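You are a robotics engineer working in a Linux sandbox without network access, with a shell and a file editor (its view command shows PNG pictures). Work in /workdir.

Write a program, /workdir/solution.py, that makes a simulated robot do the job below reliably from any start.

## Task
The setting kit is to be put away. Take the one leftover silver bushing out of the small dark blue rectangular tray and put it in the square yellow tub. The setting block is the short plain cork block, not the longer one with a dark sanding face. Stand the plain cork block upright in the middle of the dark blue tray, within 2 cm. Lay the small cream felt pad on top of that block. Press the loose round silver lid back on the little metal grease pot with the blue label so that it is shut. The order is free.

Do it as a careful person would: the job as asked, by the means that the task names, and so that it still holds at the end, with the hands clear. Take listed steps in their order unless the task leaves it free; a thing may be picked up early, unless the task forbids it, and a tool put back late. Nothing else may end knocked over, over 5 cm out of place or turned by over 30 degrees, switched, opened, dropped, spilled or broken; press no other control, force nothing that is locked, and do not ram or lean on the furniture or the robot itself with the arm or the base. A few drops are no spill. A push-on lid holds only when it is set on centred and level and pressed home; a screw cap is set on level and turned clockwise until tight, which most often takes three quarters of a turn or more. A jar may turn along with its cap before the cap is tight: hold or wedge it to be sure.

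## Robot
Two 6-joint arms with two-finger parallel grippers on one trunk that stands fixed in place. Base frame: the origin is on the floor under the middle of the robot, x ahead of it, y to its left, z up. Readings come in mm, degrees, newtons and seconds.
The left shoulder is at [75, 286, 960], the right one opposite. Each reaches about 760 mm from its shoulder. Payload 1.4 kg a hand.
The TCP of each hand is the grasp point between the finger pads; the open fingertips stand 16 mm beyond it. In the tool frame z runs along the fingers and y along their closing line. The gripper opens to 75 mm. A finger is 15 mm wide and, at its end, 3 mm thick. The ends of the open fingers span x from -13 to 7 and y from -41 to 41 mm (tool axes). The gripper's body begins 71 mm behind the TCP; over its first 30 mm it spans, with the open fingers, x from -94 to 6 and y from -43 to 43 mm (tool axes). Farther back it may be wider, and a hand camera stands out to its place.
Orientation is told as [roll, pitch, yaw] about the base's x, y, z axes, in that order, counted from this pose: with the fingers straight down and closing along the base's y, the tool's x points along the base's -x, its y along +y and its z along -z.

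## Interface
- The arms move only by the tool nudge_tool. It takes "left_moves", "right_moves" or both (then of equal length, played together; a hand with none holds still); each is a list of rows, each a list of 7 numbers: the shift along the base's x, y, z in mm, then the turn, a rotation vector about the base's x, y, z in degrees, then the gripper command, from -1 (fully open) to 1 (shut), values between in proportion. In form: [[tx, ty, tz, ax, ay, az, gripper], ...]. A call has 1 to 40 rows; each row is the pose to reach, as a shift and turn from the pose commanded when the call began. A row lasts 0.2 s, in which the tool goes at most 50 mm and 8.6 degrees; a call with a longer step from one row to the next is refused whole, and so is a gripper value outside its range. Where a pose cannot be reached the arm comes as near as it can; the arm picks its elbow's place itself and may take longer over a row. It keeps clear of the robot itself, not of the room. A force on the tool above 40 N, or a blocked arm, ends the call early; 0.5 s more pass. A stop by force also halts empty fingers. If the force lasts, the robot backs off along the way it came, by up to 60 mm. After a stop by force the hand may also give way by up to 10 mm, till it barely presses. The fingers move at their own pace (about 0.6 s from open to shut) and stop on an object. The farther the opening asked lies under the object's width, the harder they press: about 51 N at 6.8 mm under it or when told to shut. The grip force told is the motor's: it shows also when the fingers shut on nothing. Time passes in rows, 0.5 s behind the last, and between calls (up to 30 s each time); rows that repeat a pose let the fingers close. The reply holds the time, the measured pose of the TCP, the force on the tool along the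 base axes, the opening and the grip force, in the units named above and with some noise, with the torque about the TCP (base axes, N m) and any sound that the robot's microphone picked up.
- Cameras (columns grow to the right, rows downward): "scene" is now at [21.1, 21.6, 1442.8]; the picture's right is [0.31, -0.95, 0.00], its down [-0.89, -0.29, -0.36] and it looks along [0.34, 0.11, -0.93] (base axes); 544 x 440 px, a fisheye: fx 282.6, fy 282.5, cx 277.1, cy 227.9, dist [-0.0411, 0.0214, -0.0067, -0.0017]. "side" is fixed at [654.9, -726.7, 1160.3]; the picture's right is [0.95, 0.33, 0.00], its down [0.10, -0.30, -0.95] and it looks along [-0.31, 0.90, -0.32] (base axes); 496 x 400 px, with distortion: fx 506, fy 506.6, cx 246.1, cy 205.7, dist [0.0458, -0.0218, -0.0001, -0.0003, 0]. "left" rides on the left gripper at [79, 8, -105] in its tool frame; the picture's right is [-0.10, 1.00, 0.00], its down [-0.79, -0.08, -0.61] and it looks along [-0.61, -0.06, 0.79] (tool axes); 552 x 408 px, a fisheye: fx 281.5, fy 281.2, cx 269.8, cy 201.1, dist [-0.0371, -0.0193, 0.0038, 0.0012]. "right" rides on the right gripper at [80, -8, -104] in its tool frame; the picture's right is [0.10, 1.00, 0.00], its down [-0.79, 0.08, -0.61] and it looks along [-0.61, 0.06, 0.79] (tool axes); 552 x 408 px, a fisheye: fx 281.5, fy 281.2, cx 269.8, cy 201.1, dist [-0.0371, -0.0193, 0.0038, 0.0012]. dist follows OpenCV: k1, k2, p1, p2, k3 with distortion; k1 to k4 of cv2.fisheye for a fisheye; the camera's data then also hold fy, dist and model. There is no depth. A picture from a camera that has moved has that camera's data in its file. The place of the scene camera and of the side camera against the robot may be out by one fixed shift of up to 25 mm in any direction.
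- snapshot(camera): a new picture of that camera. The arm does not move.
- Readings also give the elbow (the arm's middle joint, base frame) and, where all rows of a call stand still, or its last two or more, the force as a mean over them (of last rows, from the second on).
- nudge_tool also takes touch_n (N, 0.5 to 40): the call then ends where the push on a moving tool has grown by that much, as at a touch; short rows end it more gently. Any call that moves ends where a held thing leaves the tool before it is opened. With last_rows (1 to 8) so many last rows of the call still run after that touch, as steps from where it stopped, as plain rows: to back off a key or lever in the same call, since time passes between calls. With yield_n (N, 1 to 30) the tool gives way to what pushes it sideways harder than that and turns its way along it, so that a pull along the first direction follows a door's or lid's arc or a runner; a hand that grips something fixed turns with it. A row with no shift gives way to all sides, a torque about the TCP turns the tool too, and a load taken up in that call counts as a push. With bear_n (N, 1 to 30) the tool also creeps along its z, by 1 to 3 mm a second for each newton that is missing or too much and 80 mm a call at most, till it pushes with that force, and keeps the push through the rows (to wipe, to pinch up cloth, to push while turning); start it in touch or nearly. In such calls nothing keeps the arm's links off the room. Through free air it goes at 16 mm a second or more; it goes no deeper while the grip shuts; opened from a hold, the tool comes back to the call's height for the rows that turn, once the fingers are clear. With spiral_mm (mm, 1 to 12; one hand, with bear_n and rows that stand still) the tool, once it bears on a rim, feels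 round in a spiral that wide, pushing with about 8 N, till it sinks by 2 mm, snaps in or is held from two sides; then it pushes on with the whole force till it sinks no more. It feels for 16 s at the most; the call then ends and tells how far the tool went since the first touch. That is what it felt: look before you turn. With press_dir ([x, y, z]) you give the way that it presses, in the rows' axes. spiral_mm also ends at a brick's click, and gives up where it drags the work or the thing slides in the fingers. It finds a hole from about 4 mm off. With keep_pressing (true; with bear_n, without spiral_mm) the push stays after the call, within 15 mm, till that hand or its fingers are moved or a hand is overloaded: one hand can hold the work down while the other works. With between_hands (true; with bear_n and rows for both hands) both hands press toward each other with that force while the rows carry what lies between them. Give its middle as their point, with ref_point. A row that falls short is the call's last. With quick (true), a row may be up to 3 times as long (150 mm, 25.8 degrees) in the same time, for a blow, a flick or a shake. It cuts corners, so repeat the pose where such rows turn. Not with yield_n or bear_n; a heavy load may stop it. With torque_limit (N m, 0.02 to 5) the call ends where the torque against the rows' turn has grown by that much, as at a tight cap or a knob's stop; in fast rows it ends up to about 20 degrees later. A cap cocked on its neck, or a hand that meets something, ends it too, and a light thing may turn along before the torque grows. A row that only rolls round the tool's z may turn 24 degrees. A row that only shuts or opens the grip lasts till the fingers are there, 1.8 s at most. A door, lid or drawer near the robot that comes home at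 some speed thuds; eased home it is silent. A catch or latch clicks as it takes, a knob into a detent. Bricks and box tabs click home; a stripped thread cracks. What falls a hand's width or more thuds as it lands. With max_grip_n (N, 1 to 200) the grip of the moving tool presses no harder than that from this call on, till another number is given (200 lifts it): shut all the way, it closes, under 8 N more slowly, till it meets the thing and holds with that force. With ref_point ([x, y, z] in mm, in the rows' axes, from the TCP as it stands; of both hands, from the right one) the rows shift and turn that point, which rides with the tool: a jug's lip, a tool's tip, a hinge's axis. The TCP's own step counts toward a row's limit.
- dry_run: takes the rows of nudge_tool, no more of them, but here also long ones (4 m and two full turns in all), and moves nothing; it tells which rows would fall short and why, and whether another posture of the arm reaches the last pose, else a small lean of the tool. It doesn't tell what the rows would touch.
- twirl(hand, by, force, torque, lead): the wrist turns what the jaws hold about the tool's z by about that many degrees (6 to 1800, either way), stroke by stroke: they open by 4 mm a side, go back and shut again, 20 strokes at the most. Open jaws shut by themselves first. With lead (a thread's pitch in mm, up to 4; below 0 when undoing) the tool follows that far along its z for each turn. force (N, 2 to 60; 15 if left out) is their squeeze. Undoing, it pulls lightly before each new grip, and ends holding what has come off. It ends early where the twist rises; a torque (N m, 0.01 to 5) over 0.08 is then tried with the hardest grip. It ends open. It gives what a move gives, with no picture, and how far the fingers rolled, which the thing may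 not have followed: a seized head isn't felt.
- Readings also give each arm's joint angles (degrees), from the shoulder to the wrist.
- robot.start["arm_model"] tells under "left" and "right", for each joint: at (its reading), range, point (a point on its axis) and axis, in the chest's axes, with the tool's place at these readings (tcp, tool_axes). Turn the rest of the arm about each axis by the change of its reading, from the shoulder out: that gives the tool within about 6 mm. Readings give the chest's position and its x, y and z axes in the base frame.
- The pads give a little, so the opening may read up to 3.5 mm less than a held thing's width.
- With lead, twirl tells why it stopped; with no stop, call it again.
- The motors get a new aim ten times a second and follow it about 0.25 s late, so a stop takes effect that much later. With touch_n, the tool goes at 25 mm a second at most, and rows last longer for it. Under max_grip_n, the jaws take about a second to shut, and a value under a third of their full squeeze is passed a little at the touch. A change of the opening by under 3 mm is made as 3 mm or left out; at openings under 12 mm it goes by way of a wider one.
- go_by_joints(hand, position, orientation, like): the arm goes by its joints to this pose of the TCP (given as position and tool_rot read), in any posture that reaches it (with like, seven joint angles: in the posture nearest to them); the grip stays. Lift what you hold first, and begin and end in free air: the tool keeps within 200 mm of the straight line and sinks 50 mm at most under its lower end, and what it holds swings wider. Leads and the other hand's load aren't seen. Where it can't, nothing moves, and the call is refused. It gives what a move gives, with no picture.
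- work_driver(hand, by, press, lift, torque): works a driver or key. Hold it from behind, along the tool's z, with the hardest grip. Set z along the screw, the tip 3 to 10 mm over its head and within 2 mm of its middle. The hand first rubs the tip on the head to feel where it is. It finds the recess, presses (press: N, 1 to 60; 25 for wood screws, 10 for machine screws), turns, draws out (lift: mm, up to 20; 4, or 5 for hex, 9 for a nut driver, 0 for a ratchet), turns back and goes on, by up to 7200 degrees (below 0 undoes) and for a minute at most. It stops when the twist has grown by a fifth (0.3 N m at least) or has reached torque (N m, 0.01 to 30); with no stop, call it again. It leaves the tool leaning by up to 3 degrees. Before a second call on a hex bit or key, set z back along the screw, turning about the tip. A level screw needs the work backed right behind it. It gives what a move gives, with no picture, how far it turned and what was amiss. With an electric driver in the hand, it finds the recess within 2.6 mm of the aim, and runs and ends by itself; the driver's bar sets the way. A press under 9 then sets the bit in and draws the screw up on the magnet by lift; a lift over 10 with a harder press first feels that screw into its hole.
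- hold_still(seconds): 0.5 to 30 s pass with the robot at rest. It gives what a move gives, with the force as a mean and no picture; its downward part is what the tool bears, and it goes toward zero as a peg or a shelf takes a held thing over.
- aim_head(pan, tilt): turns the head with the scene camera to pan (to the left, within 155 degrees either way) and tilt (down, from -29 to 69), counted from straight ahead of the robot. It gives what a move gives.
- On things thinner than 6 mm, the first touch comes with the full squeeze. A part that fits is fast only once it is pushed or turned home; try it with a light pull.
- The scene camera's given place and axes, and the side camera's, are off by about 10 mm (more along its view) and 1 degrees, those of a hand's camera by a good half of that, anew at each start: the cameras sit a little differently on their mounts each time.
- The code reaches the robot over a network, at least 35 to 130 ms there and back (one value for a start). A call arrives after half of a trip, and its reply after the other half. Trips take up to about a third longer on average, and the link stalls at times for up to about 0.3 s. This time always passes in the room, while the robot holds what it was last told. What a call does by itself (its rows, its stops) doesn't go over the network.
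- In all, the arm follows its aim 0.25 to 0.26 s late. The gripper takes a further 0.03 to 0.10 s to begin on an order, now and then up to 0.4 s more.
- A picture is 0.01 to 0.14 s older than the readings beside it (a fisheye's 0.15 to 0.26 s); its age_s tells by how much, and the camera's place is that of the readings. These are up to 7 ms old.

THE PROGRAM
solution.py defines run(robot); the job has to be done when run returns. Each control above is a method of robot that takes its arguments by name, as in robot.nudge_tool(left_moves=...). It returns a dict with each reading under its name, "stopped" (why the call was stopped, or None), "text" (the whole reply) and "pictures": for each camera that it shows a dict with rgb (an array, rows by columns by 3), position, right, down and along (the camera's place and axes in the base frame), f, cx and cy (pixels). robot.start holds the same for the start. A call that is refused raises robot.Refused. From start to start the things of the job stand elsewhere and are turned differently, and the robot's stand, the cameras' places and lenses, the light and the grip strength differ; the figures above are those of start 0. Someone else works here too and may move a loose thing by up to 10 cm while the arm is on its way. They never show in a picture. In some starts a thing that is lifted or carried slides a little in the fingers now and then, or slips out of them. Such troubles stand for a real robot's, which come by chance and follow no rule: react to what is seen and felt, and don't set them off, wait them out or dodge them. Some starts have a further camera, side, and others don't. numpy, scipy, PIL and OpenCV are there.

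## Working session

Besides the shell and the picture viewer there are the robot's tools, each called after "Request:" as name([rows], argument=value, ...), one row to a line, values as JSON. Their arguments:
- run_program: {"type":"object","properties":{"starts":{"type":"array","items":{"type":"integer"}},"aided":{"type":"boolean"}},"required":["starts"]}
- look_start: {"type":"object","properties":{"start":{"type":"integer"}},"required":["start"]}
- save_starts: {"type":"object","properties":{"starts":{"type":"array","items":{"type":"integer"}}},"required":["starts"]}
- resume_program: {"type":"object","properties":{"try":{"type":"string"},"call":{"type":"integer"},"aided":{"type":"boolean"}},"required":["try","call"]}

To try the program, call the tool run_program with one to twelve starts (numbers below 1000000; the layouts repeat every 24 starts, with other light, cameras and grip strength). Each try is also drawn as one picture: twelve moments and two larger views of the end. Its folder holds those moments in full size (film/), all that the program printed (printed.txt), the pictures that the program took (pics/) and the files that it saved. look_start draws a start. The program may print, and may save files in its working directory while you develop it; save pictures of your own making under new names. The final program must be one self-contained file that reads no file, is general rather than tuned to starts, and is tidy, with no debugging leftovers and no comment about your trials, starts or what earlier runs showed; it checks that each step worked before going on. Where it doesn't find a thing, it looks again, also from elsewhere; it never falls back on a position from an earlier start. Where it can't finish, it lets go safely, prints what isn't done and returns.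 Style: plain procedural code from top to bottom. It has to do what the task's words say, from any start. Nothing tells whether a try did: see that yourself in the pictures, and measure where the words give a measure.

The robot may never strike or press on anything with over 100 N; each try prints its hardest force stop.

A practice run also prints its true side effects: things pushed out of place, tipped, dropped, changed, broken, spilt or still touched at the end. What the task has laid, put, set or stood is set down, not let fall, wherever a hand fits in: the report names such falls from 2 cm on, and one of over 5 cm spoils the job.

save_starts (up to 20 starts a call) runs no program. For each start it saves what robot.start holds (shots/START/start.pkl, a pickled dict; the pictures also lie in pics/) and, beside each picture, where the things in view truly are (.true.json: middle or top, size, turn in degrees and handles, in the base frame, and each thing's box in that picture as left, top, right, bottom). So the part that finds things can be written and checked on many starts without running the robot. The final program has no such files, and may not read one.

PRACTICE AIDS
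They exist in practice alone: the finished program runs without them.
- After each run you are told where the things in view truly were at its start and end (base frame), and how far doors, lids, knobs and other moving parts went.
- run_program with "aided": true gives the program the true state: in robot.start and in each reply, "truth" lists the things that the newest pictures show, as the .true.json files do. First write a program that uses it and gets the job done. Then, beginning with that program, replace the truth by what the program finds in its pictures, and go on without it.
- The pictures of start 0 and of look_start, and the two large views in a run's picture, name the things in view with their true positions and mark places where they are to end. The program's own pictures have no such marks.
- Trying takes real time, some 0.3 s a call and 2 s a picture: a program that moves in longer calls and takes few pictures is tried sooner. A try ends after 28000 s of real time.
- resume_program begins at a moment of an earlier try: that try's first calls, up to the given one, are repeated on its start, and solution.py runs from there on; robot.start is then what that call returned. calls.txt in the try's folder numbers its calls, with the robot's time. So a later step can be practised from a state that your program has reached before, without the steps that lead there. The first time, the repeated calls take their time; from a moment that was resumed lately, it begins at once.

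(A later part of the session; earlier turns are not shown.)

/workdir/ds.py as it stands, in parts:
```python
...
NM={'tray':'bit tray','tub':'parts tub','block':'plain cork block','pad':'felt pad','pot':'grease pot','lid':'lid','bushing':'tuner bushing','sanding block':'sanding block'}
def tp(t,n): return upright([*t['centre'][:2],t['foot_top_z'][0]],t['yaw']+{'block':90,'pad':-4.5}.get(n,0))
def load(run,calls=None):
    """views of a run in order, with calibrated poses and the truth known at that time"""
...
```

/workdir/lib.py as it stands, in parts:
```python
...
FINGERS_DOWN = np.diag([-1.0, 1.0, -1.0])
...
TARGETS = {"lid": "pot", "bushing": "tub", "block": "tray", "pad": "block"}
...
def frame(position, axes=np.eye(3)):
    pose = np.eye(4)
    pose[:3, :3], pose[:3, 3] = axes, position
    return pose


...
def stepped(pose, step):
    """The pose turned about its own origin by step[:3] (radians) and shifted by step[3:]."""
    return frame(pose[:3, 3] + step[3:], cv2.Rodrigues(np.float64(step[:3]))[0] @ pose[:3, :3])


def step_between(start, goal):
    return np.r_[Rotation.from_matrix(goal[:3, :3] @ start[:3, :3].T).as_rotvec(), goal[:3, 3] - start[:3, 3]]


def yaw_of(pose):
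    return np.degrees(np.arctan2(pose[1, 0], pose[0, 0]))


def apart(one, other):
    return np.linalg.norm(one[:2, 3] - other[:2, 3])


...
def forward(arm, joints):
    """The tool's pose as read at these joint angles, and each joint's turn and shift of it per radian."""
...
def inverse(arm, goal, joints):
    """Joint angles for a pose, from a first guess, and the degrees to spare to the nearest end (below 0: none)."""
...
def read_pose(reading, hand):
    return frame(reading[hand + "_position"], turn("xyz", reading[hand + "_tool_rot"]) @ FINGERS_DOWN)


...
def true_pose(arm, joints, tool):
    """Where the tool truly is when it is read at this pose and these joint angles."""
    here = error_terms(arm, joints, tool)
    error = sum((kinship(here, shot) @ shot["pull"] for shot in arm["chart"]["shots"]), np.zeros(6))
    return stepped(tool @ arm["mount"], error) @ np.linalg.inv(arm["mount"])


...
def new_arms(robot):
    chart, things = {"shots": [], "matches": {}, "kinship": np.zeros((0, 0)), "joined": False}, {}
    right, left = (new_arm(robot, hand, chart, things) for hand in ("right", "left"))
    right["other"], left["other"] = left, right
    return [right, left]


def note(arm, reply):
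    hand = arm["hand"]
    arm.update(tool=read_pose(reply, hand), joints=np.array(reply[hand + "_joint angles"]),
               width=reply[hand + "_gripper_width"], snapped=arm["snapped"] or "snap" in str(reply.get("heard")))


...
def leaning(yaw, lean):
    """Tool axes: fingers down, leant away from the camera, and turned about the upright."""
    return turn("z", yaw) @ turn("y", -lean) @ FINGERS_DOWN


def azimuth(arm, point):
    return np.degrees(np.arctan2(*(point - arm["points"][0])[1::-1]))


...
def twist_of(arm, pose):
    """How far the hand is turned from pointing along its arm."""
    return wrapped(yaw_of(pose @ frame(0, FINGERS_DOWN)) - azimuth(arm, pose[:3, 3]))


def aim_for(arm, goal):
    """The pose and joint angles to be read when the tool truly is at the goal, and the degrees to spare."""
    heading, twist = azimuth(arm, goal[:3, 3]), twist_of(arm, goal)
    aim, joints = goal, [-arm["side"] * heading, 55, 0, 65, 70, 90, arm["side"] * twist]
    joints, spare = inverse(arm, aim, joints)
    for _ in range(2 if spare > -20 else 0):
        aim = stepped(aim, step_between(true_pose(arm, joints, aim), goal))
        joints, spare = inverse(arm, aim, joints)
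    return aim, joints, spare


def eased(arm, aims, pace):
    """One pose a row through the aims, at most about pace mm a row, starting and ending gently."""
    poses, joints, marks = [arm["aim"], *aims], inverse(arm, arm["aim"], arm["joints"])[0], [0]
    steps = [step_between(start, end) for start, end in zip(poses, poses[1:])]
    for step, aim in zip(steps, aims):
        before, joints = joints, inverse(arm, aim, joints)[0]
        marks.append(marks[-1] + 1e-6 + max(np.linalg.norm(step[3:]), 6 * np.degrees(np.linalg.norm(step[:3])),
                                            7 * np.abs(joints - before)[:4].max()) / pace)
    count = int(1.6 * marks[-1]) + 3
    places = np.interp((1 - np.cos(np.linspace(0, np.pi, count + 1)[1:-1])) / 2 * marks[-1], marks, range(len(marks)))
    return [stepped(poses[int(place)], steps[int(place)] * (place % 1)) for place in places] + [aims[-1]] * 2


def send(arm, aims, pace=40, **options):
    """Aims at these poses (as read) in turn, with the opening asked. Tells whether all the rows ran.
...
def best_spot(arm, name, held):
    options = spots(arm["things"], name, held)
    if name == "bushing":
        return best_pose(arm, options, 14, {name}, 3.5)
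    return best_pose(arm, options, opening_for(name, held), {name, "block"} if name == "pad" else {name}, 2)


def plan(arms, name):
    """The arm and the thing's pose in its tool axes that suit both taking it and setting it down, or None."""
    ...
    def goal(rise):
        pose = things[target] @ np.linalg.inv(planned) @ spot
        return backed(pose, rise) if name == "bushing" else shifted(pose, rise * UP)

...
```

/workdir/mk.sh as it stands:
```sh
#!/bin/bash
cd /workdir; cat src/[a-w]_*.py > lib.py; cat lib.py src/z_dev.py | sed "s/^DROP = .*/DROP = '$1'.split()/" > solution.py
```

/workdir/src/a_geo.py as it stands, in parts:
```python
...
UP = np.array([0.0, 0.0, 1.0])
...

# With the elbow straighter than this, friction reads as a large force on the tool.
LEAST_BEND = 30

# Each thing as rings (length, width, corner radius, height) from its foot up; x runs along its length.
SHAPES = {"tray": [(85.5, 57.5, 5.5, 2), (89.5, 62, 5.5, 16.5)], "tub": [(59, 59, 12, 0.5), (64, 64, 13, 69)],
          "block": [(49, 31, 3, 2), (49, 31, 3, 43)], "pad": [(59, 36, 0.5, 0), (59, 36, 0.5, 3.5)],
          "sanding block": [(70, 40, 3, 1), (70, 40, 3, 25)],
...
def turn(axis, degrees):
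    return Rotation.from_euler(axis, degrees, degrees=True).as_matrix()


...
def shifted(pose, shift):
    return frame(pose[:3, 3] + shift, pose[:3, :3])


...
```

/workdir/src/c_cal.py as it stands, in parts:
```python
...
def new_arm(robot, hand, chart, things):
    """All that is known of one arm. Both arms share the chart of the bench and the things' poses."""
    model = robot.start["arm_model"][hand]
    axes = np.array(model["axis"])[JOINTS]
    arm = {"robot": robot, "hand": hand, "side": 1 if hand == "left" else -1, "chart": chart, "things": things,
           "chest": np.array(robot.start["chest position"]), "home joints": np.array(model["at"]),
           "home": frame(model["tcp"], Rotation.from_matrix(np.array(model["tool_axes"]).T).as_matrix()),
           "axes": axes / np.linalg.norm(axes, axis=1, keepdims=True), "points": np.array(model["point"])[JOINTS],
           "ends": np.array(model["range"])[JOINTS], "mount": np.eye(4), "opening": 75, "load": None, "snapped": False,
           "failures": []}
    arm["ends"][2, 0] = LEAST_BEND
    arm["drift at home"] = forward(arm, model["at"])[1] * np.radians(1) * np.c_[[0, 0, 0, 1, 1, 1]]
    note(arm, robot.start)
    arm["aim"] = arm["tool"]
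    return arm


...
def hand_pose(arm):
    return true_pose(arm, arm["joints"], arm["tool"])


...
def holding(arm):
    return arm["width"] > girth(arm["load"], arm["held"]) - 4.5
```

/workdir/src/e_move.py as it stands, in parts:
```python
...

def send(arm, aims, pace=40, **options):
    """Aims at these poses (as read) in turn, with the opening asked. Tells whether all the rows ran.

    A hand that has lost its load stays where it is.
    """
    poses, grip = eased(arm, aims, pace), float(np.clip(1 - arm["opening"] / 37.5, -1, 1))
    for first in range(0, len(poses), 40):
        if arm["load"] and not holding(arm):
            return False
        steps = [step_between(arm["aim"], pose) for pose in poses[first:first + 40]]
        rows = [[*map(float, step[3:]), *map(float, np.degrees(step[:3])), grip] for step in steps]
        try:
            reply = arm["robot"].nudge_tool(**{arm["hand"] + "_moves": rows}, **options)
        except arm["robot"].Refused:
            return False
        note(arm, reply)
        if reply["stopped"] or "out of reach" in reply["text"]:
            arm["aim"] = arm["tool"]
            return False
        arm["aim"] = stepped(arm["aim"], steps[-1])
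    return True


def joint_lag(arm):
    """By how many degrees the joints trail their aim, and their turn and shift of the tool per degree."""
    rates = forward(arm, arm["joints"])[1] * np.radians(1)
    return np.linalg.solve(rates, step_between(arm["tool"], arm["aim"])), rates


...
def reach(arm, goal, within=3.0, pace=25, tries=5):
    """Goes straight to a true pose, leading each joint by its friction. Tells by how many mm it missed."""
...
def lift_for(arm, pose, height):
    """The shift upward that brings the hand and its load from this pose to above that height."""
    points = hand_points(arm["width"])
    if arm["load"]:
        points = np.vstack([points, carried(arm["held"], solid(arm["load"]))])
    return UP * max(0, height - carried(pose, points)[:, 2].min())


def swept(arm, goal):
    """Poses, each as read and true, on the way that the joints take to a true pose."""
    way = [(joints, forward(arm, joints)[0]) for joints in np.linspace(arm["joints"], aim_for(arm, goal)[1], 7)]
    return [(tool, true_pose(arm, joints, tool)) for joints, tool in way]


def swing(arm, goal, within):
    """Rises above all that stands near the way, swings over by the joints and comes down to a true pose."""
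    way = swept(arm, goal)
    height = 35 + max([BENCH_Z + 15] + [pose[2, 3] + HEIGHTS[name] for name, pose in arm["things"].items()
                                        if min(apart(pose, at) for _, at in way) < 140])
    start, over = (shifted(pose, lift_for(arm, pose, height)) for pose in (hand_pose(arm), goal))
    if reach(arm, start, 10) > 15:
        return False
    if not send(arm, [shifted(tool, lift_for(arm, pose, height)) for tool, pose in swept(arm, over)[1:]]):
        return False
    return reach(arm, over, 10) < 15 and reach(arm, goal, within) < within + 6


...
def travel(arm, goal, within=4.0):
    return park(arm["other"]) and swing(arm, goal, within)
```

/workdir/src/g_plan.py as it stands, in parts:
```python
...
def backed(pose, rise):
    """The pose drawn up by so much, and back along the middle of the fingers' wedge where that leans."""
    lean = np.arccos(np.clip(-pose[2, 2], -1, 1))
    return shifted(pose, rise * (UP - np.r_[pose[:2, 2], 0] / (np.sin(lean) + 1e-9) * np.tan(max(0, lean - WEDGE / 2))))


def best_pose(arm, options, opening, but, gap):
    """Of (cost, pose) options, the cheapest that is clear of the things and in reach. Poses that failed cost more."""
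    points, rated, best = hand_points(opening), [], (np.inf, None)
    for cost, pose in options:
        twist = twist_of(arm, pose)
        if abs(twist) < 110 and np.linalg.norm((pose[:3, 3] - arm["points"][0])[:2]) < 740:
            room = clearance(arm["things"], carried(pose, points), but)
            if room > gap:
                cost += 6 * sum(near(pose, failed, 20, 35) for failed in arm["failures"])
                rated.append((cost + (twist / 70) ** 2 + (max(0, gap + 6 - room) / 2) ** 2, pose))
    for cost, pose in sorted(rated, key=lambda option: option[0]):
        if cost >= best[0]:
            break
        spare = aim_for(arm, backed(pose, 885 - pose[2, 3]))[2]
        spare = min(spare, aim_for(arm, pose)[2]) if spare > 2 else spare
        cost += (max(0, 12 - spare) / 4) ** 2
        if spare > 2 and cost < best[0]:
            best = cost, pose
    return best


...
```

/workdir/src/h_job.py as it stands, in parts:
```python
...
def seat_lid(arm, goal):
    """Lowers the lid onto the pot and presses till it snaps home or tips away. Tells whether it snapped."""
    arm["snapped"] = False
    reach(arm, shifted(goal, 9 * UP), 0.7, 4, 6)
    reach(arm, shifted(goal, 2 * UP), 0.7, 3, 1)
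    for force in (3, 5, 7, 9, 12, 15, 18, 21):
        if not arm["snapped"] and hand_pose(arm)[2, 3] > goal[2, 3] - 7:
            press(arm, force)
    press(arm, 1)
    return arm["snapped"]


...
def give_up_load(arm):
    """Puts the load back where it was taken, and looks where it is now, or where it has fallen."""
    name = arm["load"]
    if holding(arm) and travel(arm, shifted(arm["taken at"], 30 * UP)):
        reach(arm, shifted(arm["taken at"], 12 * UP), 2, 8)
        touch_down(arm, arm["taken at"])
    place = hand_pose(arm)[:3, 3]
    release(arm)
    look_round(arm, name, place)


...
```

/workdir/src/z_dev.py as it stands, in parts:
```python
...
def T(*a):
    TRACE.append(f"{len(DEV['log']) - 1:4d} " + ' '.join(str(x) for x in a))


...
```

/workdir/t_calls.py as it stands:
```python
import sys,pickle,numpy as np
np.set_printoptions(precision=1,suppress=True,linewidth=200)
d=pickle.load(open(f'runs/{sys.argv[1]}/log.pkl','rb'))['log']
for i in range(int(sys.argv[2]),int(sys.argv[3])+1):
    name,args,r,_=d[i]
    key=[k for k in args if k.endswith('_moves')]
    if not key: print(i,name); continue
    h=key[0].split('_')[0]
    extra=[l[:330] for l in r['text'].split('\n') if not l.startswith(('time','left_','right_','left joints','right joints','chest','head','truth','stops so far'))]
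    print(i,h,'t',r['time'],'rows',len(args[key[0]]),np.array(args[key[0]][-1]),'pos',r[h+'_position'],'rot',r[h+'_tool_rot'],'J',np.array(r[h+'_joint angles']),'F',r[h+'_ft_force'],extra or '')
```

```bash
cd /workdir; python3 t_calls.py 017_start51 135 135 | cut -c1-600; python3 - <<'E'
s=open('src/e_move.py').read()
old=s[s.index("def aim_for"):s.index("def eased")]
new='''def aim_for(arm, goal):
    """The pose and joint angles to be read when the tool truly is at the goal, and the degrees to spare."""
    heading, twist = azimuth(arm, goal[:3, 3]), twist_of(arm, goal)
    aim, joints = goal, np.array([-arm["side"] * heading, 55, 0, 65, 45, 90, arm["side"] * twist])
    for _ in range(3):
        aim = stepped(aim, step_between(true_pose(arm, joints, aim), goal))
        joints, spare = inverse(arm, aim, joints)
        if spare < -20:
            break
    return aim, joints, spare


'''
s=s.replace(old,new)
open('src/e_move.py','w').write(s)
E
./mk.sh; cat > /tmp/t62.py <<'E'
import sys,pickle,time; sys.path.insert(0,'/workdir')
import lib; from lib import *
np.set_printoptions(precision=1,suppress=True,linewidth=200)
arm=pickle.load(open('/tmp/arm60.pkl','rb'))
def old(arm, goal):
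    heading, twist = azimuth(arm, goal[:3, 3]), twist_of(arm, goal)
    aim, joints = goal, [-arm["side"] * heading, 55, 0, 65, 70, 90, arm["side"] * twist]
    joints, spare = inverse(arm, aim, joints)
    for _ in range(2 if spare > -20 else 0):
        aim = stepped(aim, step_between(true_pose(arm, joints, aim), goal))
        joints, spare = inverse(arm, aim, joints)
    return aim, joints, spare
rng=np.random.default_rng(0); n=0; worst=0
for k in range(1500):
    p=np.array([rng.uniform(250,680),rng.uniform(-450,150),rng.uniform(775,945)])
    g=frame(p,leaning(azimuth(arm,p)+rng.uniform(-110,110),rng.uniform(0,45)))
    a,b=old(arm,g),aim_for(arm,g)
    if max(a[2],b[2])>0:
        n+=1
        if abs(a[2]-b[2])>1: print(p,a[1],round(a[2]),b[1],round(b[2]))
        else: worst=max(worst,np.abs(step_between(true_pose(arm,b[1],b[0]),g)[3:]).max())
print(n,worst)
E
OMP_NUM_THREADS=1 python3 /tmp/t62.py | tail -30
```

```text
135 right t 274.5 rows 11 [-0.6 -0.2 77.5 -0.1  0.3  0.   1. ] pos [563.8, -154.9, 856.9] rot [1.7, -17.3, 15.7] J [15.5 57.5  0.  46.9 58.4 88.2 -0.2] F [-7.5, -2.2, -2.3] ['stopped in row 7 (right hand): the held thing left the tool; the commanded pose is now the measured one']
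[ 575.8 -151.5  865. ] [ 15.   76.7   0.    6.6  87.3  73.3 -62.6] -99 [ 15.   63.5   0.   31.9  72.1  73.5 -65.9] 2
[ 555.7 -173.8  861.3] [ 17.4  76.6   0.    8.3  92.9  86.4 -60.6] -99 [ 17.4  65.    0.   30.3  78.7  86.6 -63.6] 0
[577.7 -81.5 830.1] [ 21.3  83.4   0.    1.7  79.7  73.6 -47.2] -99 [ 21.4  67.    0.   33.5  60.8  73.9 -50.3] 4
[ 648.9 -166.4  927.2] [13.7 76.7  0.  -2.9 72.2 95.4  8.1] -99 [13.6 59.1  0.  30.8 52.4 95.5  5. ] 1
[508.7  23.7 806.9] [ 36.2  82.3   0.    8.8  75.7 101.   39.6] -99 [ 36.7  68.3   0.   35.9  58.9 101.2  37.1] 6
[ 669.8 -231.1  789.2] [  3.5  91.    0.   -1.6  63.5  71.  -33. ] -99 [  3.2  73.4   0.   32.7  43.3  71.  -36.6] 3
[ 573.8 -142.2  778.7] [15.6 87.7  0.   4.1 83.2 98.  59.2] -99 [15.5 72.5  0.  33.8 64.9 98.1 56.1] 4
[459.4  51.5 803. ] [ 40.   82.6   0.    8.7  86.  100.3  76.4] -99 [ 40.7  68.2   0.   36.6  68.7 100.4  74. ] 7
[ 594.8 -375.1  838.4] [ -8.   74.4   0.   17.6  75.2  82.  -31.9] -99 [ -8.7  64.4   0.   36.3  62.8  82.1 -35.6] 6
[522.1 -53.6 792.3] [25.5 82.   0.  13.1 81.9 93.4 49.6] -99 [25.7 72.6  0.  30.9 69.6 93.4 46.8] 1
[425.8  98.8 789.2] [  50.7   84.6    0.     8.4   87.8   85.8 -103.3] -99 [  51.6   71.6    0.    33.5   71.7   86.  -105.4] 3
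[ 569.2 -330.   922.5] [ -7.1  63.8   0.   19.7  91.5  64.4 -79. ] -99 [ -7.7  55.8   0.   34.   81.7  64.5 -82.9] 4
[ 583.5 -365.2  789.4] [-9.3 83.1  0.  11.3 81.8 95.4 55.4] -99 [-10.   70.9   0.   34.8  66.5  95.4  51.6] 5
[ 612.1 -163.9  882.2] [ 16.7  78.    0.    1.8  79.9 110.   43.6] -99 [ 16.7  61.1   0.   34.2  60.9 110.1  40.7] 4
[ 581.6 -274.3  851. ] [  1.9  77.8   0.    7.7  95.7  72.5 -94.2] -99 [  1.6  64.9   0.   32.1  80.3  72.8 -97.6] 2
[591.1 -95.5 887. ] [ 17.6  73.7   0.    9.8  76.3  67.6 -46.2] -99 [ 17.7  60.6   0.   34.5  60.8  67.8 -49.3] 5
[ 601.6 -292.3  785. ] [ -0.3  92.9   0.   -8.1  90.8 100.5  71.2] -99 [ -0.8  73.1   0.   31.   68.2 100.6  67.7] 1
[521.8  10.2 844.3] [ 39.8  78.6   0.   10.   81.8 123.7  73.2] -99 [ 40.4  66.    0.   33.9  66.8 123.9  71. ] 4
[ 555.4 -125.6  805.8] [18.4 78.7  0.  16.3 77.2 94.7 31.4] -99 [18.4 66.7  0.  39.2 62.4 94.8 28.4] 9
[ 597.9 -284.3  885. ] [ 2.1 73.3  0.   9.2 83.2 99.5 33.2] -99 [ 1.6 60.9  0.  32.7 68.2 99.5 29.8] 3
[427.2  31.  937. ] [ 41.2  66.4   0.   10.2  96.5 100.   55.5] -99 [ 42.   53.9   0.   33.6  81.8 100.1  53.2] 4
[544.1 -66.2 862.4] [ 25.7  71.6   0.   17.9  76.2  83.6 -23.8] -99 [ 25.9  61.4   0.   36.9  63.5  83.8 -26.7] 7
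[469.6 106.1 918.3] [44.9 68.4  0.  13.8 69.2 91.   1.8] -99 [45.6 56.4  0.  36.2 54.9 91.5 -0.6] 6
[ 562.7 -218.6  857.3] [ 5.8 73.1  0.  16.4 88.  92.5 59.2] -99 [ 5.5 64.3  0.  32.8 77.3 92.6 55.7] 3
[ 566.9 -322.5  907.6] [ -2.5  66.5   0.   16.9  91.3 104.1  69.9] -99 [ -3.1  55.    0.   38.2  77.5 104.1  66.3] 8
[ 678.9 -293.9  787.8] [ -2.2  86.2   0.    8.8  55.9  72.3 -28.9] -99 [ -2.7  72.4   0.   35.8  39.1  72.3 -32.5] 6
[489.5 -14.4 874.3] [31.5 65.4  0.  27.9 83.8 97.5 70. ] -99 [31.9 62.6  0.  31.6 79.1 97.6 67.4] 2
[481.6  18.2 808.6] [ 38.6  82.    0.    8.8  84.1  82.2 -57.4] -99 [ 39.2  68.2   0.   35.4  67.3  82.5 -59.9] 5
[550.    7.2 852.2] [ 39.2  82.7   0.    2.   78.6 128.3  64.7] -99 [ 39.8  66.6   0.   32.9  60.6 128.5  62.8] 3
1023 0.03757761085967104
```

```bash
cd /workdir; OMP_NUM_THREADS=1 python3 /tmp/t62.py | grep -v -- "-99 \[" | tail; cat lib.py > solution.py; cat >> solution.py <<'E'

def run(robot):
    np.set_printoptions(precision=1, suppress=True, linewidth=200)
    arms = new_arms(robot)
    arm = arms[0]
    def wander(tag):
        errs = []
        for p in ([400, -250, 900], [450, -200, 930], [380, -300, 880], [430, -330, 920], [400, -200, 880], [460, -260, 900]):
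            send(arm, [frame(p, leaning(0, 20))])
            errs.append(step_between(arm["aim"], arm["tool"]) * [57, 57, 57, 1, 1, 1])
        print(tag, np.mean(errs, 0))
    wander('fresh')
    for far in (frame([640, -200, 930], leaning(0, 10)), frame([480, -250, 1030], leaning(0, -12)), frame([640, -120, 900], leaning(-20, 25))):
        print('sent', send(arm, [far]), arm["joints"], arm["tool"][:3, 3])
        before = arm["tool"]
        try:
            r = robot.go_by_joints(hand="right", position=arm["tool"][:3, 3].tolist(), orientation=Rotation.from_matrix(arm["tool"][:3, :3] @ FINGERS_DOWN).as_euler("xyz", degrees=True).tolist(), like=arm["joints"].tolist())
            note(arm, r)
            print([l for l in r["text"].split("\n") if not l.startswith(("left", "right_", "chest", "head"))], step_between(before, arm["tool"]) * [57, 57, 57, 1, 1, 1])
        except robot.Refused as e:
            print('refused', e)
        wander('after')
E
```

```text
1023 0.03757761085967104
```

Request:
run_program(starts=[60], aided=true)

```text
start 60: the program ran to its end; ended at 86 s after 30 calls; force stops 0; side effects: none; picture: runs/020_start60/film.png
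truly, at the start (base frame, mm): tuner bushing middle [488.0, 22.0, 775.0], turned 105.0 degrees; parts tub middle [640.0, -116.0, 795.0], turned 164.0 degrees; plain cork block middle [421.0, -203.0, 782.0], turned 150.0 degrees; bit tray middle [483.0, 34.0, 769.0], turned 43.0 degrees; felt pad middle [505.0, -130.0, 762.0], turned -45.0 degrees; grease pot middle [363.0, 128.0, 776.0], turned 32.0 degrees; lid middle [470.0, 230.0, 765.0], turned -90.0 degrees
truly, at the end (base frame, mm): tuner bushing middle [488.0, 22.0, 775.0], turned 105.0 degrees; parts tub middle [640.0, -116.0, 795.0], turned 164.0 degrees; plain cork block middle [421.0, -203.0, 782.0], turned 150.0 degrees; bit tray middle [483.0, 34.0, 769.0], turned 43.0 degrees; felt pad middle [505.0, -130.0, 762.0], turned -45.0 degrees; grease pot middle [363.0, 128.0, 776.0], turned 32.0 degrees; sanding block middle [670.0, -330.0, 773.0], turned -20.0 degrees; rosewood blank middle [770.0, -200.0, 763.0], turned -87.0 degrees; lid middle [470.0, 230.0, 765.0], turned -90.0 degrees; cross screwdriver middle [650.0, -560.0, 775.0], turned -82.0 degrees; flat screwdriver middle [705.0, -560.0, 775.0], turned -86.0 degrees; brass control plate middle [810.0, -400.0, 761.0], turned -70.0 degrees; buffing cloth middle [703.0, 78.0, 763.0], its own corners [[596.0, 174.0, 763.0], [604.0, -22.0, 763.0], [803.0, -15.0, 763.0], [795.0, 182.0, 763.0]], 100% lying open; brass slide middle [880.0, -330.0, 790.0], turned -90.0 degrees
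fresh [ 0.1 -0.2 -0.2 -0.1 -0.   2.4]
sent False [ 8.3 61.2  0.  23.2 78.5 92.   7.6] [ 572.6 -225.5  927.9]
['time: 20.4'] [ 0.9 -7.  -0.  28.   3.3 10.3]
after [ 0.1 -0.  -0.  -0.1  0.2  1.1]
sent False [ 5.9 42.3  0.  47.5 83.1 90.4  5.7] [ 486.3 -252.9  972.1]
['time: 43.9'] [ 0.  -0.5 -0.   3.6  0.3 -1.3]
after [-0.2 -0.   0.1 -0.4  0.  -0.4]
sent False [ 16.5  64.4   0.   21.7  71.1 101.9  29.1] [ 597.7 -154.9  913.7]
['time: 66.9'] [-0.  -0.1  0.   0.6 -0.8  0.7]
after [-0.  -0.  -0.1 -0.2  0.3  0.3]
```

```bash
cd /workdir; python3 - <<'E'
s=open('src/e_move.py').read()
old=s[s.index("        try:\n            reply = arm"):s.index("def joint_lag")]
new='''        try:
            reply = arm["robot"].nudge_tool(**{arm["hand"] + "_moves": rows}, **options)
            note(arm, reply)
            fell_short = "out of reach" in reply["text"]
            arm["aim"] = arm["tool"] if fell_short or reply["stopped"] else stepped(arm["aim"], steps[-1])
            if fell_short:
                aim_here(arm, reply)
        except arm["robot"].Refused:
            return False
        if fell_short or reply["stopped"]:
            return False
    return True


'''
s=s.replace(old,new)
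s=s.replace('''def send(arm, aims''','''def aim_here(arm, reply):
    """Commands the pose that is read, since a row that falls short leaves the commanded pose unknown."""
    hand = arm["hand"]
    note(arm, arm["robot"].go_by_joints(hand=hand, position=reply[hand + "_position"], orientation=reply[hand + "_tool_rot"],
                                        like=reply[hand + "_joint angles"]))


def send(arm, aims''')
s=s.replace('''def swept(arm, goal):''','''def raised(arm, pose, height):
    """The pose lifted clear of that height, on a slant towards the shoulder where the joints' ends ask for it."""
    lift, inward = lift_for(arm, pose, height), turn("z", azimuth(arm, pose[:3, 3])) @ [-1, 0, 0]
    poses = [shifted(pose, lift + slant * lift[2] * inward) for slant in (0, 0.15, 0.3, 0.45, 0.6)]
    return next((pose for pose in poses if aim_for(arm, pose)[2] > -2), poses[-1])


def swept(arm, goal):''')
s=s.replace('''    start, over = (shifted(pose, lift_for(arm, pose, height)) for pose in (hand_pose(arm), goal))
    if reach(arm, start, 10) > 15:''','''    start, over = (raised(arm, pose, height) for pose in (hand_pose(arm), goal))
    if aim_for(arm, over)[2] < -6 or reach(arm, start, 10) > 15:''')
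open('src/e_move.py','w').write(s)

s=open('src/a_geo.py').read()
s=s.replace('''# With the elbow straighter than this, friction reads as a large force on the tool.
LEAST_BEND = 30
''','''# With the elbow straighter than this, friction reads as a large force on the tool.
LEAST_BEND = 30

# The wrist's readings are off by some degrees, so it may meet its stop before they tell.
MOST_WRIST = 82
''')
open('src/a_geo.py','w').write(s)
s=open('src/c_cal.py').read()
s=s.replace('''    arm["ends"][2, 0] = LEAST_BEND
''','''    arm["ends"][2, 0], arm["ends"][3, 1] = LEAST_BEND, MOST_WRIST
''')
open('src/c_cal.py','w').write(s)
s=open('src/g_plan.py').read()
s=s.replace("backed(pose, 885 - pose[2, 3])","backed(pose, max(70, 885 - pose[2, 3]))")
open('src/g_plan.py','w').write(s)
s=open('src/h_job.py').read()
s=s.replace('''if holding(arm) and travel(arm, shifted(arm["taken at"], 30 * UP)):''','''if holding(arm) and any(travel(arm, shifted(arm["taken at"], 30 * UP), within) for within in (4, 8, 12)):''')
open('src/h_job.py','w').write(s)
E
./mk.sh; cat t_reach.py | head -60
```

```text
import sys,glob,re,numpy as np
for pre in sys.argv[1:]:
    R={}
    for f in glob.glob(f'runs/{pre}_*/trace.txt'):
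        for l in open(f):
            m=re.search(r'reach (\(.*?\)) \[.*?\] calls (\d+) err \[(.*?)\]',l)
            if m: R.setdefault(m[1],[]).append([int(m[2]),*map(float,m[3].split())])
    for k,v in sorted(R.items()):
        v=np.array(v)
        if len(v)>5 and v[:,0].max()>2: print(pre,k,len(v),'calls %.1f'%v[:,0].mean(),'xy',np.percentile(np.hypot(v[:,4],v[:,5]),[50,90,100]).round(1),'z',np.percentile(abs(v[:,6]),[50,90,100]).round(1))
```

```bash
cd /workdir; ls shots/0 shots/0/pics | head -30; cat ds.py | head -40
```

```text
shots/0:
pics
start.pkl

shots/0/pics:
000_left.json
000_left.png
000_left.true.json
000_right.json
000_right.png
000_right.true.json
000_scene.json
000_scene.png
000_scene.true.json
000_side.json
000_side.png
000_side.true.json
import pickle,glob,json,types,os,numpy as np,cv2
from lib import *
np.set_printoptions(precision=2,suppress=True,linewidth=200)
NM={'tray':'bit tray','tub':'parts tub','block':'plain cork block','pad':'felt pad','pot':'grease pot','lid':'lid','bushing':'tuner bushing','sanding block':'sanding block'}
def tp(t,n): return upright([*t['centre'][:2],t['foot_top_z'][0]],t['yaw']+{'block':90,'pad':-4.5}.get(n,0))
def load(run,calls=None):
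    """views of a run in order, with calibrated poses and the truth known at that time"""
    run=run if run.startswith('runs') else 'runs/'+run
    D=pickle.load(open(run+'/log.pkl','rb'));L=D['log']
    snaps=[i for i,l in enumerate(L) if l[0]=='snapshot']
    fs=[f for f in sorted(glob.glob(run+'/pics/*.png')) if not f.split('/')[-1].startswith('000')]
    assert len(fs)==len(snaps),(len(fs),len(snaps))
    V={v['call']:(h,v) for h in D['views'] for v in D['views'][h]['views']};T={};out=[];age={}
    fmap=dict(zip(snaps,fs))
    for i,l in enumerate(L):
        for t in l[2].get('truth') or []: T[t['name']]=t;age[t['name']]=i
        if i in V and (calls is None or i in calls):
            h,v=V[i];pic=dict(l[2]['pictures'][h],rgb=cv2.imread(fmap[i])[...,::-1]);view=view_of(pic);mount=D['views'][h]['mount']
            view['bare']=view['free'].copy()
            hide_hand(view,view['pose']@np.linalg.inv(mount),v['width'])
            view.update(v,hand=h,mount=mount,rgb=pic['rgb'],run=run[5:],truth={n:tp(T[k],n) for n,k in NM.items() if k in T},raw={n:T[k] for n,k in NM.items() if k in T},fresh={n for n,k in NM.items() if age.get(k)==i})
            out.append(view)
    return out
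def bright(rgb):
    g=np.percentile(rgb[...,0],80);return np.uint8(np.clip(rgb[...,::-1]*(190/g),0,255))
def draw(im,view,name,pose,col=(0,255,0),k=1):
    for p in edge_pixels(view,name,pose)[1]: cv2.circle(im,(int(round((p[0]+.5)*k-.5)),int(round((p[1]+.5)*k-.5))),1 if k>1 else 0,col,-1)
def mont(ims,cols,path='/tmp/m.png'):
    ims=list(ims)
    while len(ims)%cols: ims.append(ims[0]*0)
    cv2.imwrite(path,np.vstack([np.hstack(ims[i:i+cols]) for i in range(0,len(ims),cols)]))
def label(im,s): return cv2.putText(im,s,(3,12),0,.42,(0,255,0))
def gauge(V):
    """moves each view's truth into the arm's calibrated frame"""
    for h in('left','right'):
        P=[]
        for v in V:
            if v['hand']!=h: continue
            for n in('tray','tub','pot','pad','lid'):
                if n in v['fresh'] and n!=v['load'] and np.linalg.norm(v['pose'][:3,3]-v['truth'][n][:3,3])<330 and abs(v['truth'][n][2,3]-760)<1.5:
```

```bash
cd /workdir; cat > t_plan.py <<'E'
import sys,lib
from ds import *
_bp=lib.best_pose
import collections
lay={}
for f in sorted(glob.glob('runs/01[1-9]*/log.pkl')):
    k=int(f.split('start')[1].split('/')[0])%24
    if k in lay: continue
    d=pickle.load(open(f,'rb'))['log']; T={}
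    for l in d[:34]:
        for t in l[2].get('truth') or []: T.setdefault(t['name'],t)
    th={n:tp(T[m],n) for n,m in NM.items() if m in T}
    if len(th)>=7 and all(n in th for n in NM if n!='sanding block'): lay[k]=(d[0][2],th)
print(len(lay))
for k,(st,th) in sorted(lay.items()):
    row=[]
    for off in (-5,5):
        class R: start=st
        arms=new_arms(R); things=arms[0]['things']; things.update(th)
        def tpose(arm,joints,tool):
            j=np.array(joints,float); a=forward(arm,j)[0]; j[4]+=off
            return forward(arm,j)[0]@np.linalg.inv(a)@tool
        lib.true_pose=tpose
        for name in TARGETS:
            ch=plan(arms,name)
            if ch is None: row.append(name+':NONE'); continue
            arm,held=ch
            c,sp=best_spot(arm,name,held)
            row.append('%s%s %.0f'%(name[:2],arm['hand'][0].upper(),c)+(' z%.0f'%sp[2,3] if name=='bushing' else ''))
            if name=='bushing': things.pop(name)
            else: things[name]=sp@held
        row.append('|')
    print(k,*row,flush=True)
E
OMP_NUM_THREADS=1 python3 t_plan.py
```

```text
24
0 liL 1 buR 7 z809 blR 0 paL 0 | liL 1 buR 7 z809 blR 0 paL 0 |
1 liL 1 buR 4 z809 blR 0 paR 2 | liL 1 buR 4 z809 blR 0 paR 2 |
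2 liL 1 buR 4 z809 blR 0 paR 0 | liL 1 buR 4 z809 blR 0 paR 0 |
3 liL 1 buR 4 z809 blR 0 paR 1 | liL 1 buR 4 z809 blR 0 paR 1 |
4 liL 1 buR 7 z808 blR 1 paL 0 | liL 1 buR 7 z808 blR 1 paR 1 |
5 liL 1 buR 3 z809 blR 0 paR 0 | liL 1 buR 3 z809 blR 0 paR 0 |
6 liL 1 buR 13 z813 blR 1 paR 1 | liL 1 buR 13 z813 blR 1 paR 1 |
7 liL 1 buR 4 z809 blR 1 paR 1 | liL 1 buR 4 z809 blR 1 paR 1 |
8 liL 1 buR 3 z809 blR 0 paR 1 | liL 1 buR 3 z809 blR 1 paR 1 |
9 liL 1 buR 3 z806 blR 0 paR 1 | liL 1 buR 3 z806 blR 0 paR 1 |
10 liL 1 buR 3 z806 blR 0 paR 0 | liL 1 buR 3 z806 blL 1 paR 0 |
11 liL 1 buR 3 z809 blR 1 paR 1 | liL 1 buR 3 z809 blR 1 paR 1 |
12 liL 1 buR 10 z811 blR 0 paR 0 | liL 1 buR 10 z811 blR 0 paR 0 |
13 liL 1 buR 5 z809 blR 0 paR 0 | liL 1 buR 5 z809 blR 0 paR 0 |
14 liL 1 buR 5 z809 blR 0 paR 0 | liL 1 buR 5 z809 blR 0 paR 0 |
15 liL 2 buR 4 z809 blR 0 paR 0 | liL 1 buR 4 z809 blR 0 paR 0 |
16 liL 1 buR 4 z806 blR 0 paR 1 | liL 1 buR 4 z806 blR 0 paR 1 |
17 liL 1 buR 3 z809 blR 0 paR 0 | liL 1 buR 3 z809 blR 0 paR 0 |
18 liL 1 buR 4 z809 blR 0 paR 1 | liL 1 buR 4 z809 blR 0 paR 1 |
19 liL 1 buR 3 z806 blR 0 paR 0 | liL 1 buR 3 z806 blR 0 paR 0 |
20 liL 2 buR 3 z809 blR 0 paR 0 | liL 1 buR 3 z809 blR 0 paR 0 |
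21 liL 1 buR 5 z809 blR 1 paR 1 | liL 1 buR 5 z809 blR 1 paR 1 |
22 liL 1 buR 7 z808 blR 0 paR 1 | liL 1 buR 7 z808 blR 0 paR 1 |
23 liL 1 buR 4 z806 blR 0 paR 0 | liL 1 buR 4 z806 blR 0 paR 0 |
```

```bash
cd /workdir; awk '$1>=44 && $1<=101' runs/019_start58/trace.txt | cut -c1-190 | grep -v "reach (10,)"; awk '$1>=108 && $1<=128' runs/019_start61/trace.txt | cut -c1-190 | grep -v "reach (10,)"
```

```text
  44    reach (2, 12) [360.  58. 823.] calls 2 err [ 0.   0.2 -0.2 -1.3  0.9 -0.8] F [-2.8  3.1  0.3] w 36.9 
  45    load [ 0.1 -0.5 -0.  -0.7  0.4  1.8] support 0.96 shown 0.77 miss 0.20
  45    look ('pot',) ['block', 'pot', 'tray'] 
  51    reach (0.7, 4, 6) [361.  58. 817.] calls 6 err [ 0.2  0.3  0.2 -0.8  1.3 -0.7] F [-1.2  0.3 -1.3] w 36.9 
  52    reach (0.7, 3, 1) [361.  58. 810.] calls 1 err [ 0.3  0.4 -0.  -2.7  1.7  1.7] F [-2.2  1.5  3.6] w 36.9 
  53    press 3 err [ 0.2  0.3  0.1 -2.4  2.1  1.8] F [ 3.7 -1.7  3.5] 
  54    press 5 err [ 0.3  0.3  0.1 -2.   2.3  1.6] F [ 1.7 -1.4  5.1] 
  55    press 7 err [ 0.3  0.3  0.1 -2.   2.4  1.3] F [-0.9  0.5  6.9] 
  56    press 9 err [ 0.2  0.2  0.2 -1.6  2.7  1.1] F [ 0.1 -0.4  9.2] 
  57    press 12 err [ 0.4  0.2  0.1 -1.8  2.6  1. ] F [-0.4  0.4 11.7] 
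  58    press 15 err [ 0.4  0.2  0.1 -1.8  2.7  0.3] F [-2.5  2.5 14.7] 
  59    press 18 err [ 0.6  0.4  0.1 -1.7  2.7 -0.9] F [-0.7  0.9 16.4] 
  60    press 21 err [ 0.8  0.7  0.1 -1.9  2.9 -3.9] F [-2.2  1.3 20.9] 
  61    press 1 err [ 0.5  0.5  0.2 -0.8  2.  -1.7] F [-0.4  0.5  2.8] 
  62    reach (8, 15, 3) [360.  60. 873.] calls 1 err [ 0.2  0.2 -0.   0.8  0.1 -1.8] F [ 0.4  0.3 -2.9] w 36.9 
  64    reach (4.0,) [418. 184. 809.] calls 1 err [-0.   0.3 -0.   0.6 -1.1 -0.8] F [-0.5  0.6  2.1] w 36.7 
  65    reach (2, 8) [418. 184. 791.] calls 1 err [-0.   0.3  0.1 -0.3  0.4  0.3] F [ 0.  -0.4  2.5] w 36.7 
  66    reach (1.0, 6, 1) [418. 184. 778.] calls 1 err [ 0.1  0.4 -0.  -1.8  0.3  9.2] F [-3.2 -0.2  7.2] w 36.7 
  67    press 5 err [ 0.1  0.4 -0.1 -2.  -0.2  9.3] F [-1.1 -0.2  4.9] 
  68    press 1.5 err [ 0.1  0.4 -0.1 -1.7 -0.7  9.8] F [1.2 0.5 1.3] 
  69    grip 59 w 58.8 err [ 0.   0.4 -0.  -1.6 -0.   9.6] 
  70    reach (8, 15, 3) [416. 184. 852.] calls 1 err [ 0.   0.2 -0.   0.4  0.1 -1.1] F [-0.3  0.6 -2.2] w 58.8 
  70 ROUND lid [416.  183.6 787.4]
  72    look ('lid',) ['lid', 'pot', 'tray'] 
  72 TAKE lid left
  74    reach (4.0,) [416. 185. 837.] calls 1 err [-0.   0.1 -0.   0.   0.3 -0.3] F [-0.8  0.2  1.3] w 58.8 
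  75    look ('lid',) ['lid', 'pot', 'tray'] 
  76    reach (2,) [416. 185. 795.] calls 1 err [-0.   0.1  0.1  0.  -0.3  0.6] F [0.1 0.7 3. ] w 58.8 
  77    look ('lid',) ['lid', 'pot'] 
  78    reach (2, 8) [416. 185. 790.] calls 1 err [ 0.1  0.2  0.1 -0.7  0.1 -0.6] F [-0.8 -0.6  1.1] w 58.8 
  79    reach (1.0, 6, 4) [416. 185. 780.] calls 1 err [ 0.1  0.2 -0.2 -0.8 -0.3 -0. ] F [-0.1  0.   2.3] w 58.8 
  80    reach (1.0, 6, 1) [416. 185. 776.] calls 1 err [-0.   0.1 -0.  -0.2  0.2  2.6] F [-2.2  0.8  3.9] w 58.8 
  81    press 5 err [ 0.   0.2 -0.  -0.3  0.5  2.4] F [-1.4 -0.7  4.9] 
  82    press 1.5 err [-0.   0.1 -0.1 -0.3 -0.1  2.7] F [-1.9 -0.2  1.5] 
  83    grip 0 w 36.9 err [ 0.1  0.1 -0.2 -0.5 -0.5  2.9] 
  84    look () ['lid', 'pot'] 
  85    reach (8, 12) [415. 184. 809.] calls 1 err [-0.   0.4  0.1  0.1  0.4 -2. ] F [ 0.7  0.1 -2.2] w 36.9 
  85 PUT lid
  88    load [-0.  -3.5 -0.  -4.5  0.3  5.6] support 0.96 shown 0.83 miss 0.24
  88    look ('pot',) ['block', 'pad', 'pot', 'tray'] 
  89    reach (2, 12) [360.  54. 823.] calls 1 err [-0.1  0.2 -0.  -0.7  0.4 -1.5] F [-0.1 -0.2  0.9] w 36.9 
  90    load [ 0.  -4.5 -0.  -5.   0.1  6.2] support 0.96 shown 0.83 miss 0.29
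  90    look ('pot',) ['block', 'pad', 'pot', 'tray'] 
  93    reach (0.7, 4, 6) [361.  54. 817.] calls 3 err [-0.1 -0.3  0.4 -0.2 -0.1  0.1] F [ 2.3 -1.9 -1.8] w 36.9 
  94    reach (0.7, 3, 1) [361.  54. 810.] calls 1 err [-0.2 -0.2  0.1  1.1 -0.3  1.4] F [-0.4 -1.5  2.7] w 36.9 
  95    press 3 err [ 0.2  0.   0.  -1.2  1.  -2. ] F [-1.1  1.7  1.3] 
  96    press 5 err [ 0.3  0.  -0.1 -1.   1.  -3. ] F [-0.9  1.4  4. ] 
  97    press 7 err [ 0.3  0.  -0.1 -1.2  0.8 -3.3] F [-1.5  2.2  6.4] 
  98    press 9 err [ 0.4  0.1 -0.2 -1.3  0.6 -3.5] F [-0.5  1.   8.5] 
  99    press 12 err [ 0.5  0.1 -0.1 -1.   1.1 -4.8] F [-0.5 -0.1 11.2] ['heard: snap']
 100    press 1 err [ 0.4  0.2 -0.1 -0.6  0.5 -3.6] F [ 2.9 -3.2  0.4] 
 101    grip 59 w 58.8 err [ 0.5  0.2 -0.  -0.8  0.5 -3.8] 
 108    reach (1.0, 6, 1) [ 520. -101.  806.] calls 1 err [0.1 0.2 0.1 0.1 0.  1.1] F [3.5 1.5 2.8] w 31.0 
 109    press 5 err [ 0.2  0.1 -0.  -0.2 -0.5  0.4] F [-3.4 -1.9  4.1] 
 110    press 1.5 err [ 0.2  0.  -0.1  0.3 -0.6  0.9] F [-0.5  0.1  2.1] 
 111    grip 55 w 55.0 err [ 0.2  0.1 -0.1  0.3 -0.7  0.9] 
 112    reach (8, 15, 3) [ 520. -102.  872.] calls 1 err [-0.2  0.5  0.2 -1.1  0.5 -3. ] F [ 1.8  0.4 -1.8] w 55.0 
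 113    look ('block',) ['block', 'lid', 'pad', 'tray', 'tub'] 
 113 LEFT block True
 113 TAKE pad right
 116    reach (4.0,) [ 495. -191.  837.] calls 1 err [ 0.  -0.2 -0.3  0.5  0.1  1.2] F [0.2 0.4 1.1] w 58.2 
 117    look ('pad',) ['block', 'pad', 'tray'] 
 118    reach (2,) [ 495. -191.  790.] calls 1 err [ 0.1  0.1 -0.4  0.3 -1.3 -1.2] F [-0.9 -0.2  1.8] w 58.2 
 119    look ('pad',) ['block', 'pad', 'tray'] {'pad': array([-70.2,  28.8,   0. ])}
 119 TAKE pad right
 122    reach (4.0,) [ 425. -162.  837.] calls 1 err [-0.1  0.2 -0.1 -0.7 -1.2 -2. ] F [-2.1 -0.6  1.6] w 58.2 
 123    look ('pad',) ['block', 'pad', 'tray'] 
 124    reach (2,) [ 426. -162.  790.] calls 1 err [-0.1  0.1 -0.1 -0.4  1.1 -1. ] F [1.2 0.4 1.2] w 58.2 
 125    look ('pad',) ['pad', 'tray'] 
 126    reach (2, 8) [ 424. -162.  785.] calls 1 err [ 0.1  0.  -0.2 -0.2 -0.9 -0.7] F [ 0.4 -1.1  2.1] w 58.2 
 127    reach (1.0, 6, 4) [ 424. -162.  780.] calls 1 err [-0.1  0.1  0.3 -0.2 -0.6 -0.3] F [-0.5 -0.1  1.3] w 58.2 
 128    reach (1.0, 6, 1) [ 424. -162.  776.] calls 1 err [ 0.1 -0.2  0.3  0.8  0.3  2.2] F [-0.6 -1.1  3.1] w 58.2 
```

```bash
cd /workdir; python3 - <<'E'
import glob,re,numpy as np
out=[]
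for f in sorted(glob.glob('runs/01[0-9]_*/trace.txt')):
    if f.startswith('runs/018'): continue
    L=open(f).read().split('\n')
    for i,l in enumerate(L):
        if 'reach (0.7, 3, 1)' in l:
            e=lambda l:np.array(re.search(r'err \[(.*?)\]',l)[1].split(),float)
            pr=[x for x in L[i+1:i+11] if 'press' in x]
            pr=pr[:next((k+1 for k,x in enumerate(pr) if 'press 1 ' in x),len(pr))]
            sn=[x for x in pr if 'snap' in x]
            a=e(L[i-1]) if '0.7, 4' in L[i-1] else np.zeros(6)
            Fz=float(re.search(r'F \[(.*?)\]',l)[1].split()[2])
            out.append((np.hypot(*e(l)[3:5]),f[5:-10],np.hypot(*a[3:5]).round(1),e(l)[3:],Fz,e(pr[0])[3:] if pr else None,sn[0].split()[2] if sn else 'NO'))
out.sort(key=lambda x:-x[0]); print(len(out), sum(o[-1]=='NO' for o in out))
for o in out[:14]+[o for o in out[14:] if o[-1]=='NO']: print('%.1f'%o[0],*o[1:])
E
```

```text
41 1
3.2 019_start58 1.5 [-2.7  1.7  1.7] 3.6 [-2.4  2.1  1.8] NO
1.8 016_start41 0.3 [-1.7  0.5  1.7] 3.0 [-1.8  0.5  1.7] 21
1.6 016_start43 0.4 [ 1.2 -1.   4.2] 2.8 [ 0.9 -0.5  4.3] 12
1.5 015_start31 0.4 [-1.5 -0.   2.1] 3.2 [-1.7 -0.   2.1] 15
1.5 017_start51 0.4 [ 1.2 -0.9  2.2] 2.1 [-1.2  1.5 -1.8] 12
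1.4 016_start39 0.6 [-1.4  0.3  2. ] 1.1 [-1.2  0.4  2. ] 21
1.3 015_start32 1.1 [-0.8  1.   1.9] 2.1 [-1.1  0.9  1.7] 9
1.3 015_start36 0.4 [-0.8  1.   1.6] 2.8 [-1.   0.9  1.6] 12
1.3 019_start66 1.5 [-1.2  0.4  0.9] 1.8 [-1.4  0.2  0.8] 1
1.2 014_start28 0.6 [-0.7 -1.   0.9] 1.1 [-2.  -0.6 -2.1] 12
1.2 016_start44 1.3 [-1.2  0.2  1.3] 0.7 [-0.4  0.9  0.8] 5
1.1 019_start58 0.2 [ 1.1 -0.3  1.4] 2.7 [-1.2  1.  -2. ] 12
1.1 019_start62 0.1 [ 0.3 -1.1  1.8] 3.6 [ 1.2 -1.7  1.7] 12
1.1 014_start27 3.3 [-1.  -0.4 -0.3] 1.6 [-1.6 -0.6 -2.6] 12
```

```bash
cd /workdir; cat > t_lid.py <<'E'
import glob,re,numpy as np,pickle,sys
from lib import *
np.set_printoptions(precision=1,suppress=True)
out=[]
for f in sorted(sum((glob.glob(f'runs/{p}_*/trace.txt') for p in sys.argv[1:]),[])):
    L=open(f).read().split('\n'); d=pickle.load(open(f.replace('trace.txt','log.pkl'),'rb'))['log']
    e=lambda l:np.array(re.search(r'err \[(.*?)\]',l)[1].split(),float)
    for i,l in enumerate(L):
        if 'reach (0.7, 3, 1)' in l and 'press' in L[i+1]:
            pr=[x for x in L[i+1:i+11] if 'press' in x]
            pr=pr[:next((k+1 for k,x in enumerate(pr) if 'press 1 ' in x),len(pr))]
            sn=[x for x in pr if 'snap' in x]
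            if not sn: continue
            c0,c1=int(l.split()[0]),int(pr[-1].split()[0])
            pots=[(k,np.array(t['centre'])) for k,x in enumerate(d) if x[0]=='snapshot' for t in x[2].get('truth') or [] if t['name']=='grease pot']
            b=[p for k,p in pots if k<c0]; a=[p for k,p in pots if k>c1]
            if not a or not b: continue
            h=[k for k in d[c0][1] if k.endswith('moves')][0].split('_')[0]
            R=read_pose(d[c0][2],h)[:3,:3]; yaw=yaw_of(frame(0,R@FINGERS_DOWN)); T=turn('z',-yaw)[:2,:2]
            off=e(pr[-1])[3:5]-(a[0]-b[-1])[:2]
            fo=float(sn[0].split()[2]); fo=23 if fo==1 else fo
            out.append([fo,*(T@e(l)[3:5]),*(T@off),*off,*(a[0]-b[-1])[:2],yaw])
out=np.array(sorted(out)); print('force, touch err (hand), true offset (hand), offset (base), pot moved, yaw'); print(out[::3]); print(out[-5:]); print(np.median(out,0),out.std(0))
E
python3 t_lid.py 013 014 015 016 017 019
```

```text
force, touch err (hand), true offset (hand), offset (base), pot moved, yaw
[[  5.   -1.1  -0.4   0.7  -0.6   0.3  -0.9  -1.    0.  -30.6]
 [  7.    0.6   0.2   1.5  -0.7   1.3  -1.1   0.    2.  -14.3]
 [  9.   -0.3  -0.4   0.5   0.3   0.6  -0.   -1.    0.  -29.2]
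 [  9.    0.3  -0.3   0.2   1.    0.6   0.8  -1.    1.  -28. ]
 [ 12.   -0.7  -0.2   0.3   0.4   0.5   0.2  -1.    0.  -32.3]
 [ 12.   -0.6   0.2   1.   -1.4   0.6  -1.6  -2.    1.  -14.7]
 [ 12.   -0.3  -0.7   0.6  -0.5   0.1  -0.8   1.   -1.  -42.9]
 [ 12.   -0.    0.1  -0.4   0.1  -0.3   0.3   0.    0.  -28.3]
 [ 12.    0.5  -0.2   0.4   1.3   1.    0.9   0.    0.  -31.9]
 [ 12.    1.   -0.3   3.7  -0.8   2.8  -2.6   0.    0.  -30.1]
 [ 12.    1.5  -0.2   1.2   1.1   1.6   0.3  -2.    0.  -31.4]
 [ 15.   -0.8  -0.2  -0.2   0.9   0.3   0.9   2.   -1.  -29.8]
 [ 18.   -0.8  -0.3  -0.1   0.2   0.1   0.2   2.   -2.  -44. ]
 [ 23.   -1.2  -0.2  -2.5  -1.3  -2.8   0.1   1.    0.  -29.6]]
[[ 15.    1.   -0.3   1.3  -0.7   0.8  -1.3   0.    0.  -30.2]
 [ 18.   -0.8  -0.3  -0.1   0.2   0.1   0.2   2.   -2.  -44. ]
 [ 21.   -1.8  -0.    0.3  -0.4   0.2  -0.5   1.    0.  -17. ]
 [ 21.   -1.4  -0.1   0.1   1.2   0.4   1.1  -1.    0.  -15.5]
 [ 23.   -1.2  -0.2  -2.5  -1.3  -2.8   0.1   1.    0.  -29.6]]
[ 12.   -0.2  -0.2   0.8  -0.1   0.6  -0.3  -1.    0.  -29.7] [ 3.8  0.8  0.4  1.1  0.8  1.1  0.9  1.3  1.  11. ]
```

```bash
cd /workdir; python3 - <<'E'
s=open('src/h_job.py').read()
s=s.replace('''    reach(arm, shifted(goal, 9 * UP), 0.7, 4, 6)
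    reach(arm, shifted(goal, 2 * UP), 0.7, 3, 1)
''','''    for off_centre in (1.3, 1.6, 2):
        reach(arm, shifted(goal, 9 * UP), 0.7, 4, 6)
        reach(arm, shifted(goal, 2 * UP), 0.7, 3, 1)
        if arm["snapped"] or apart(hand_pose(arm), goal) < off_centre:
            break
''')
open('src/h_job.py','w').write(s)
E
./mk.sh
```

```text
(no output)
```

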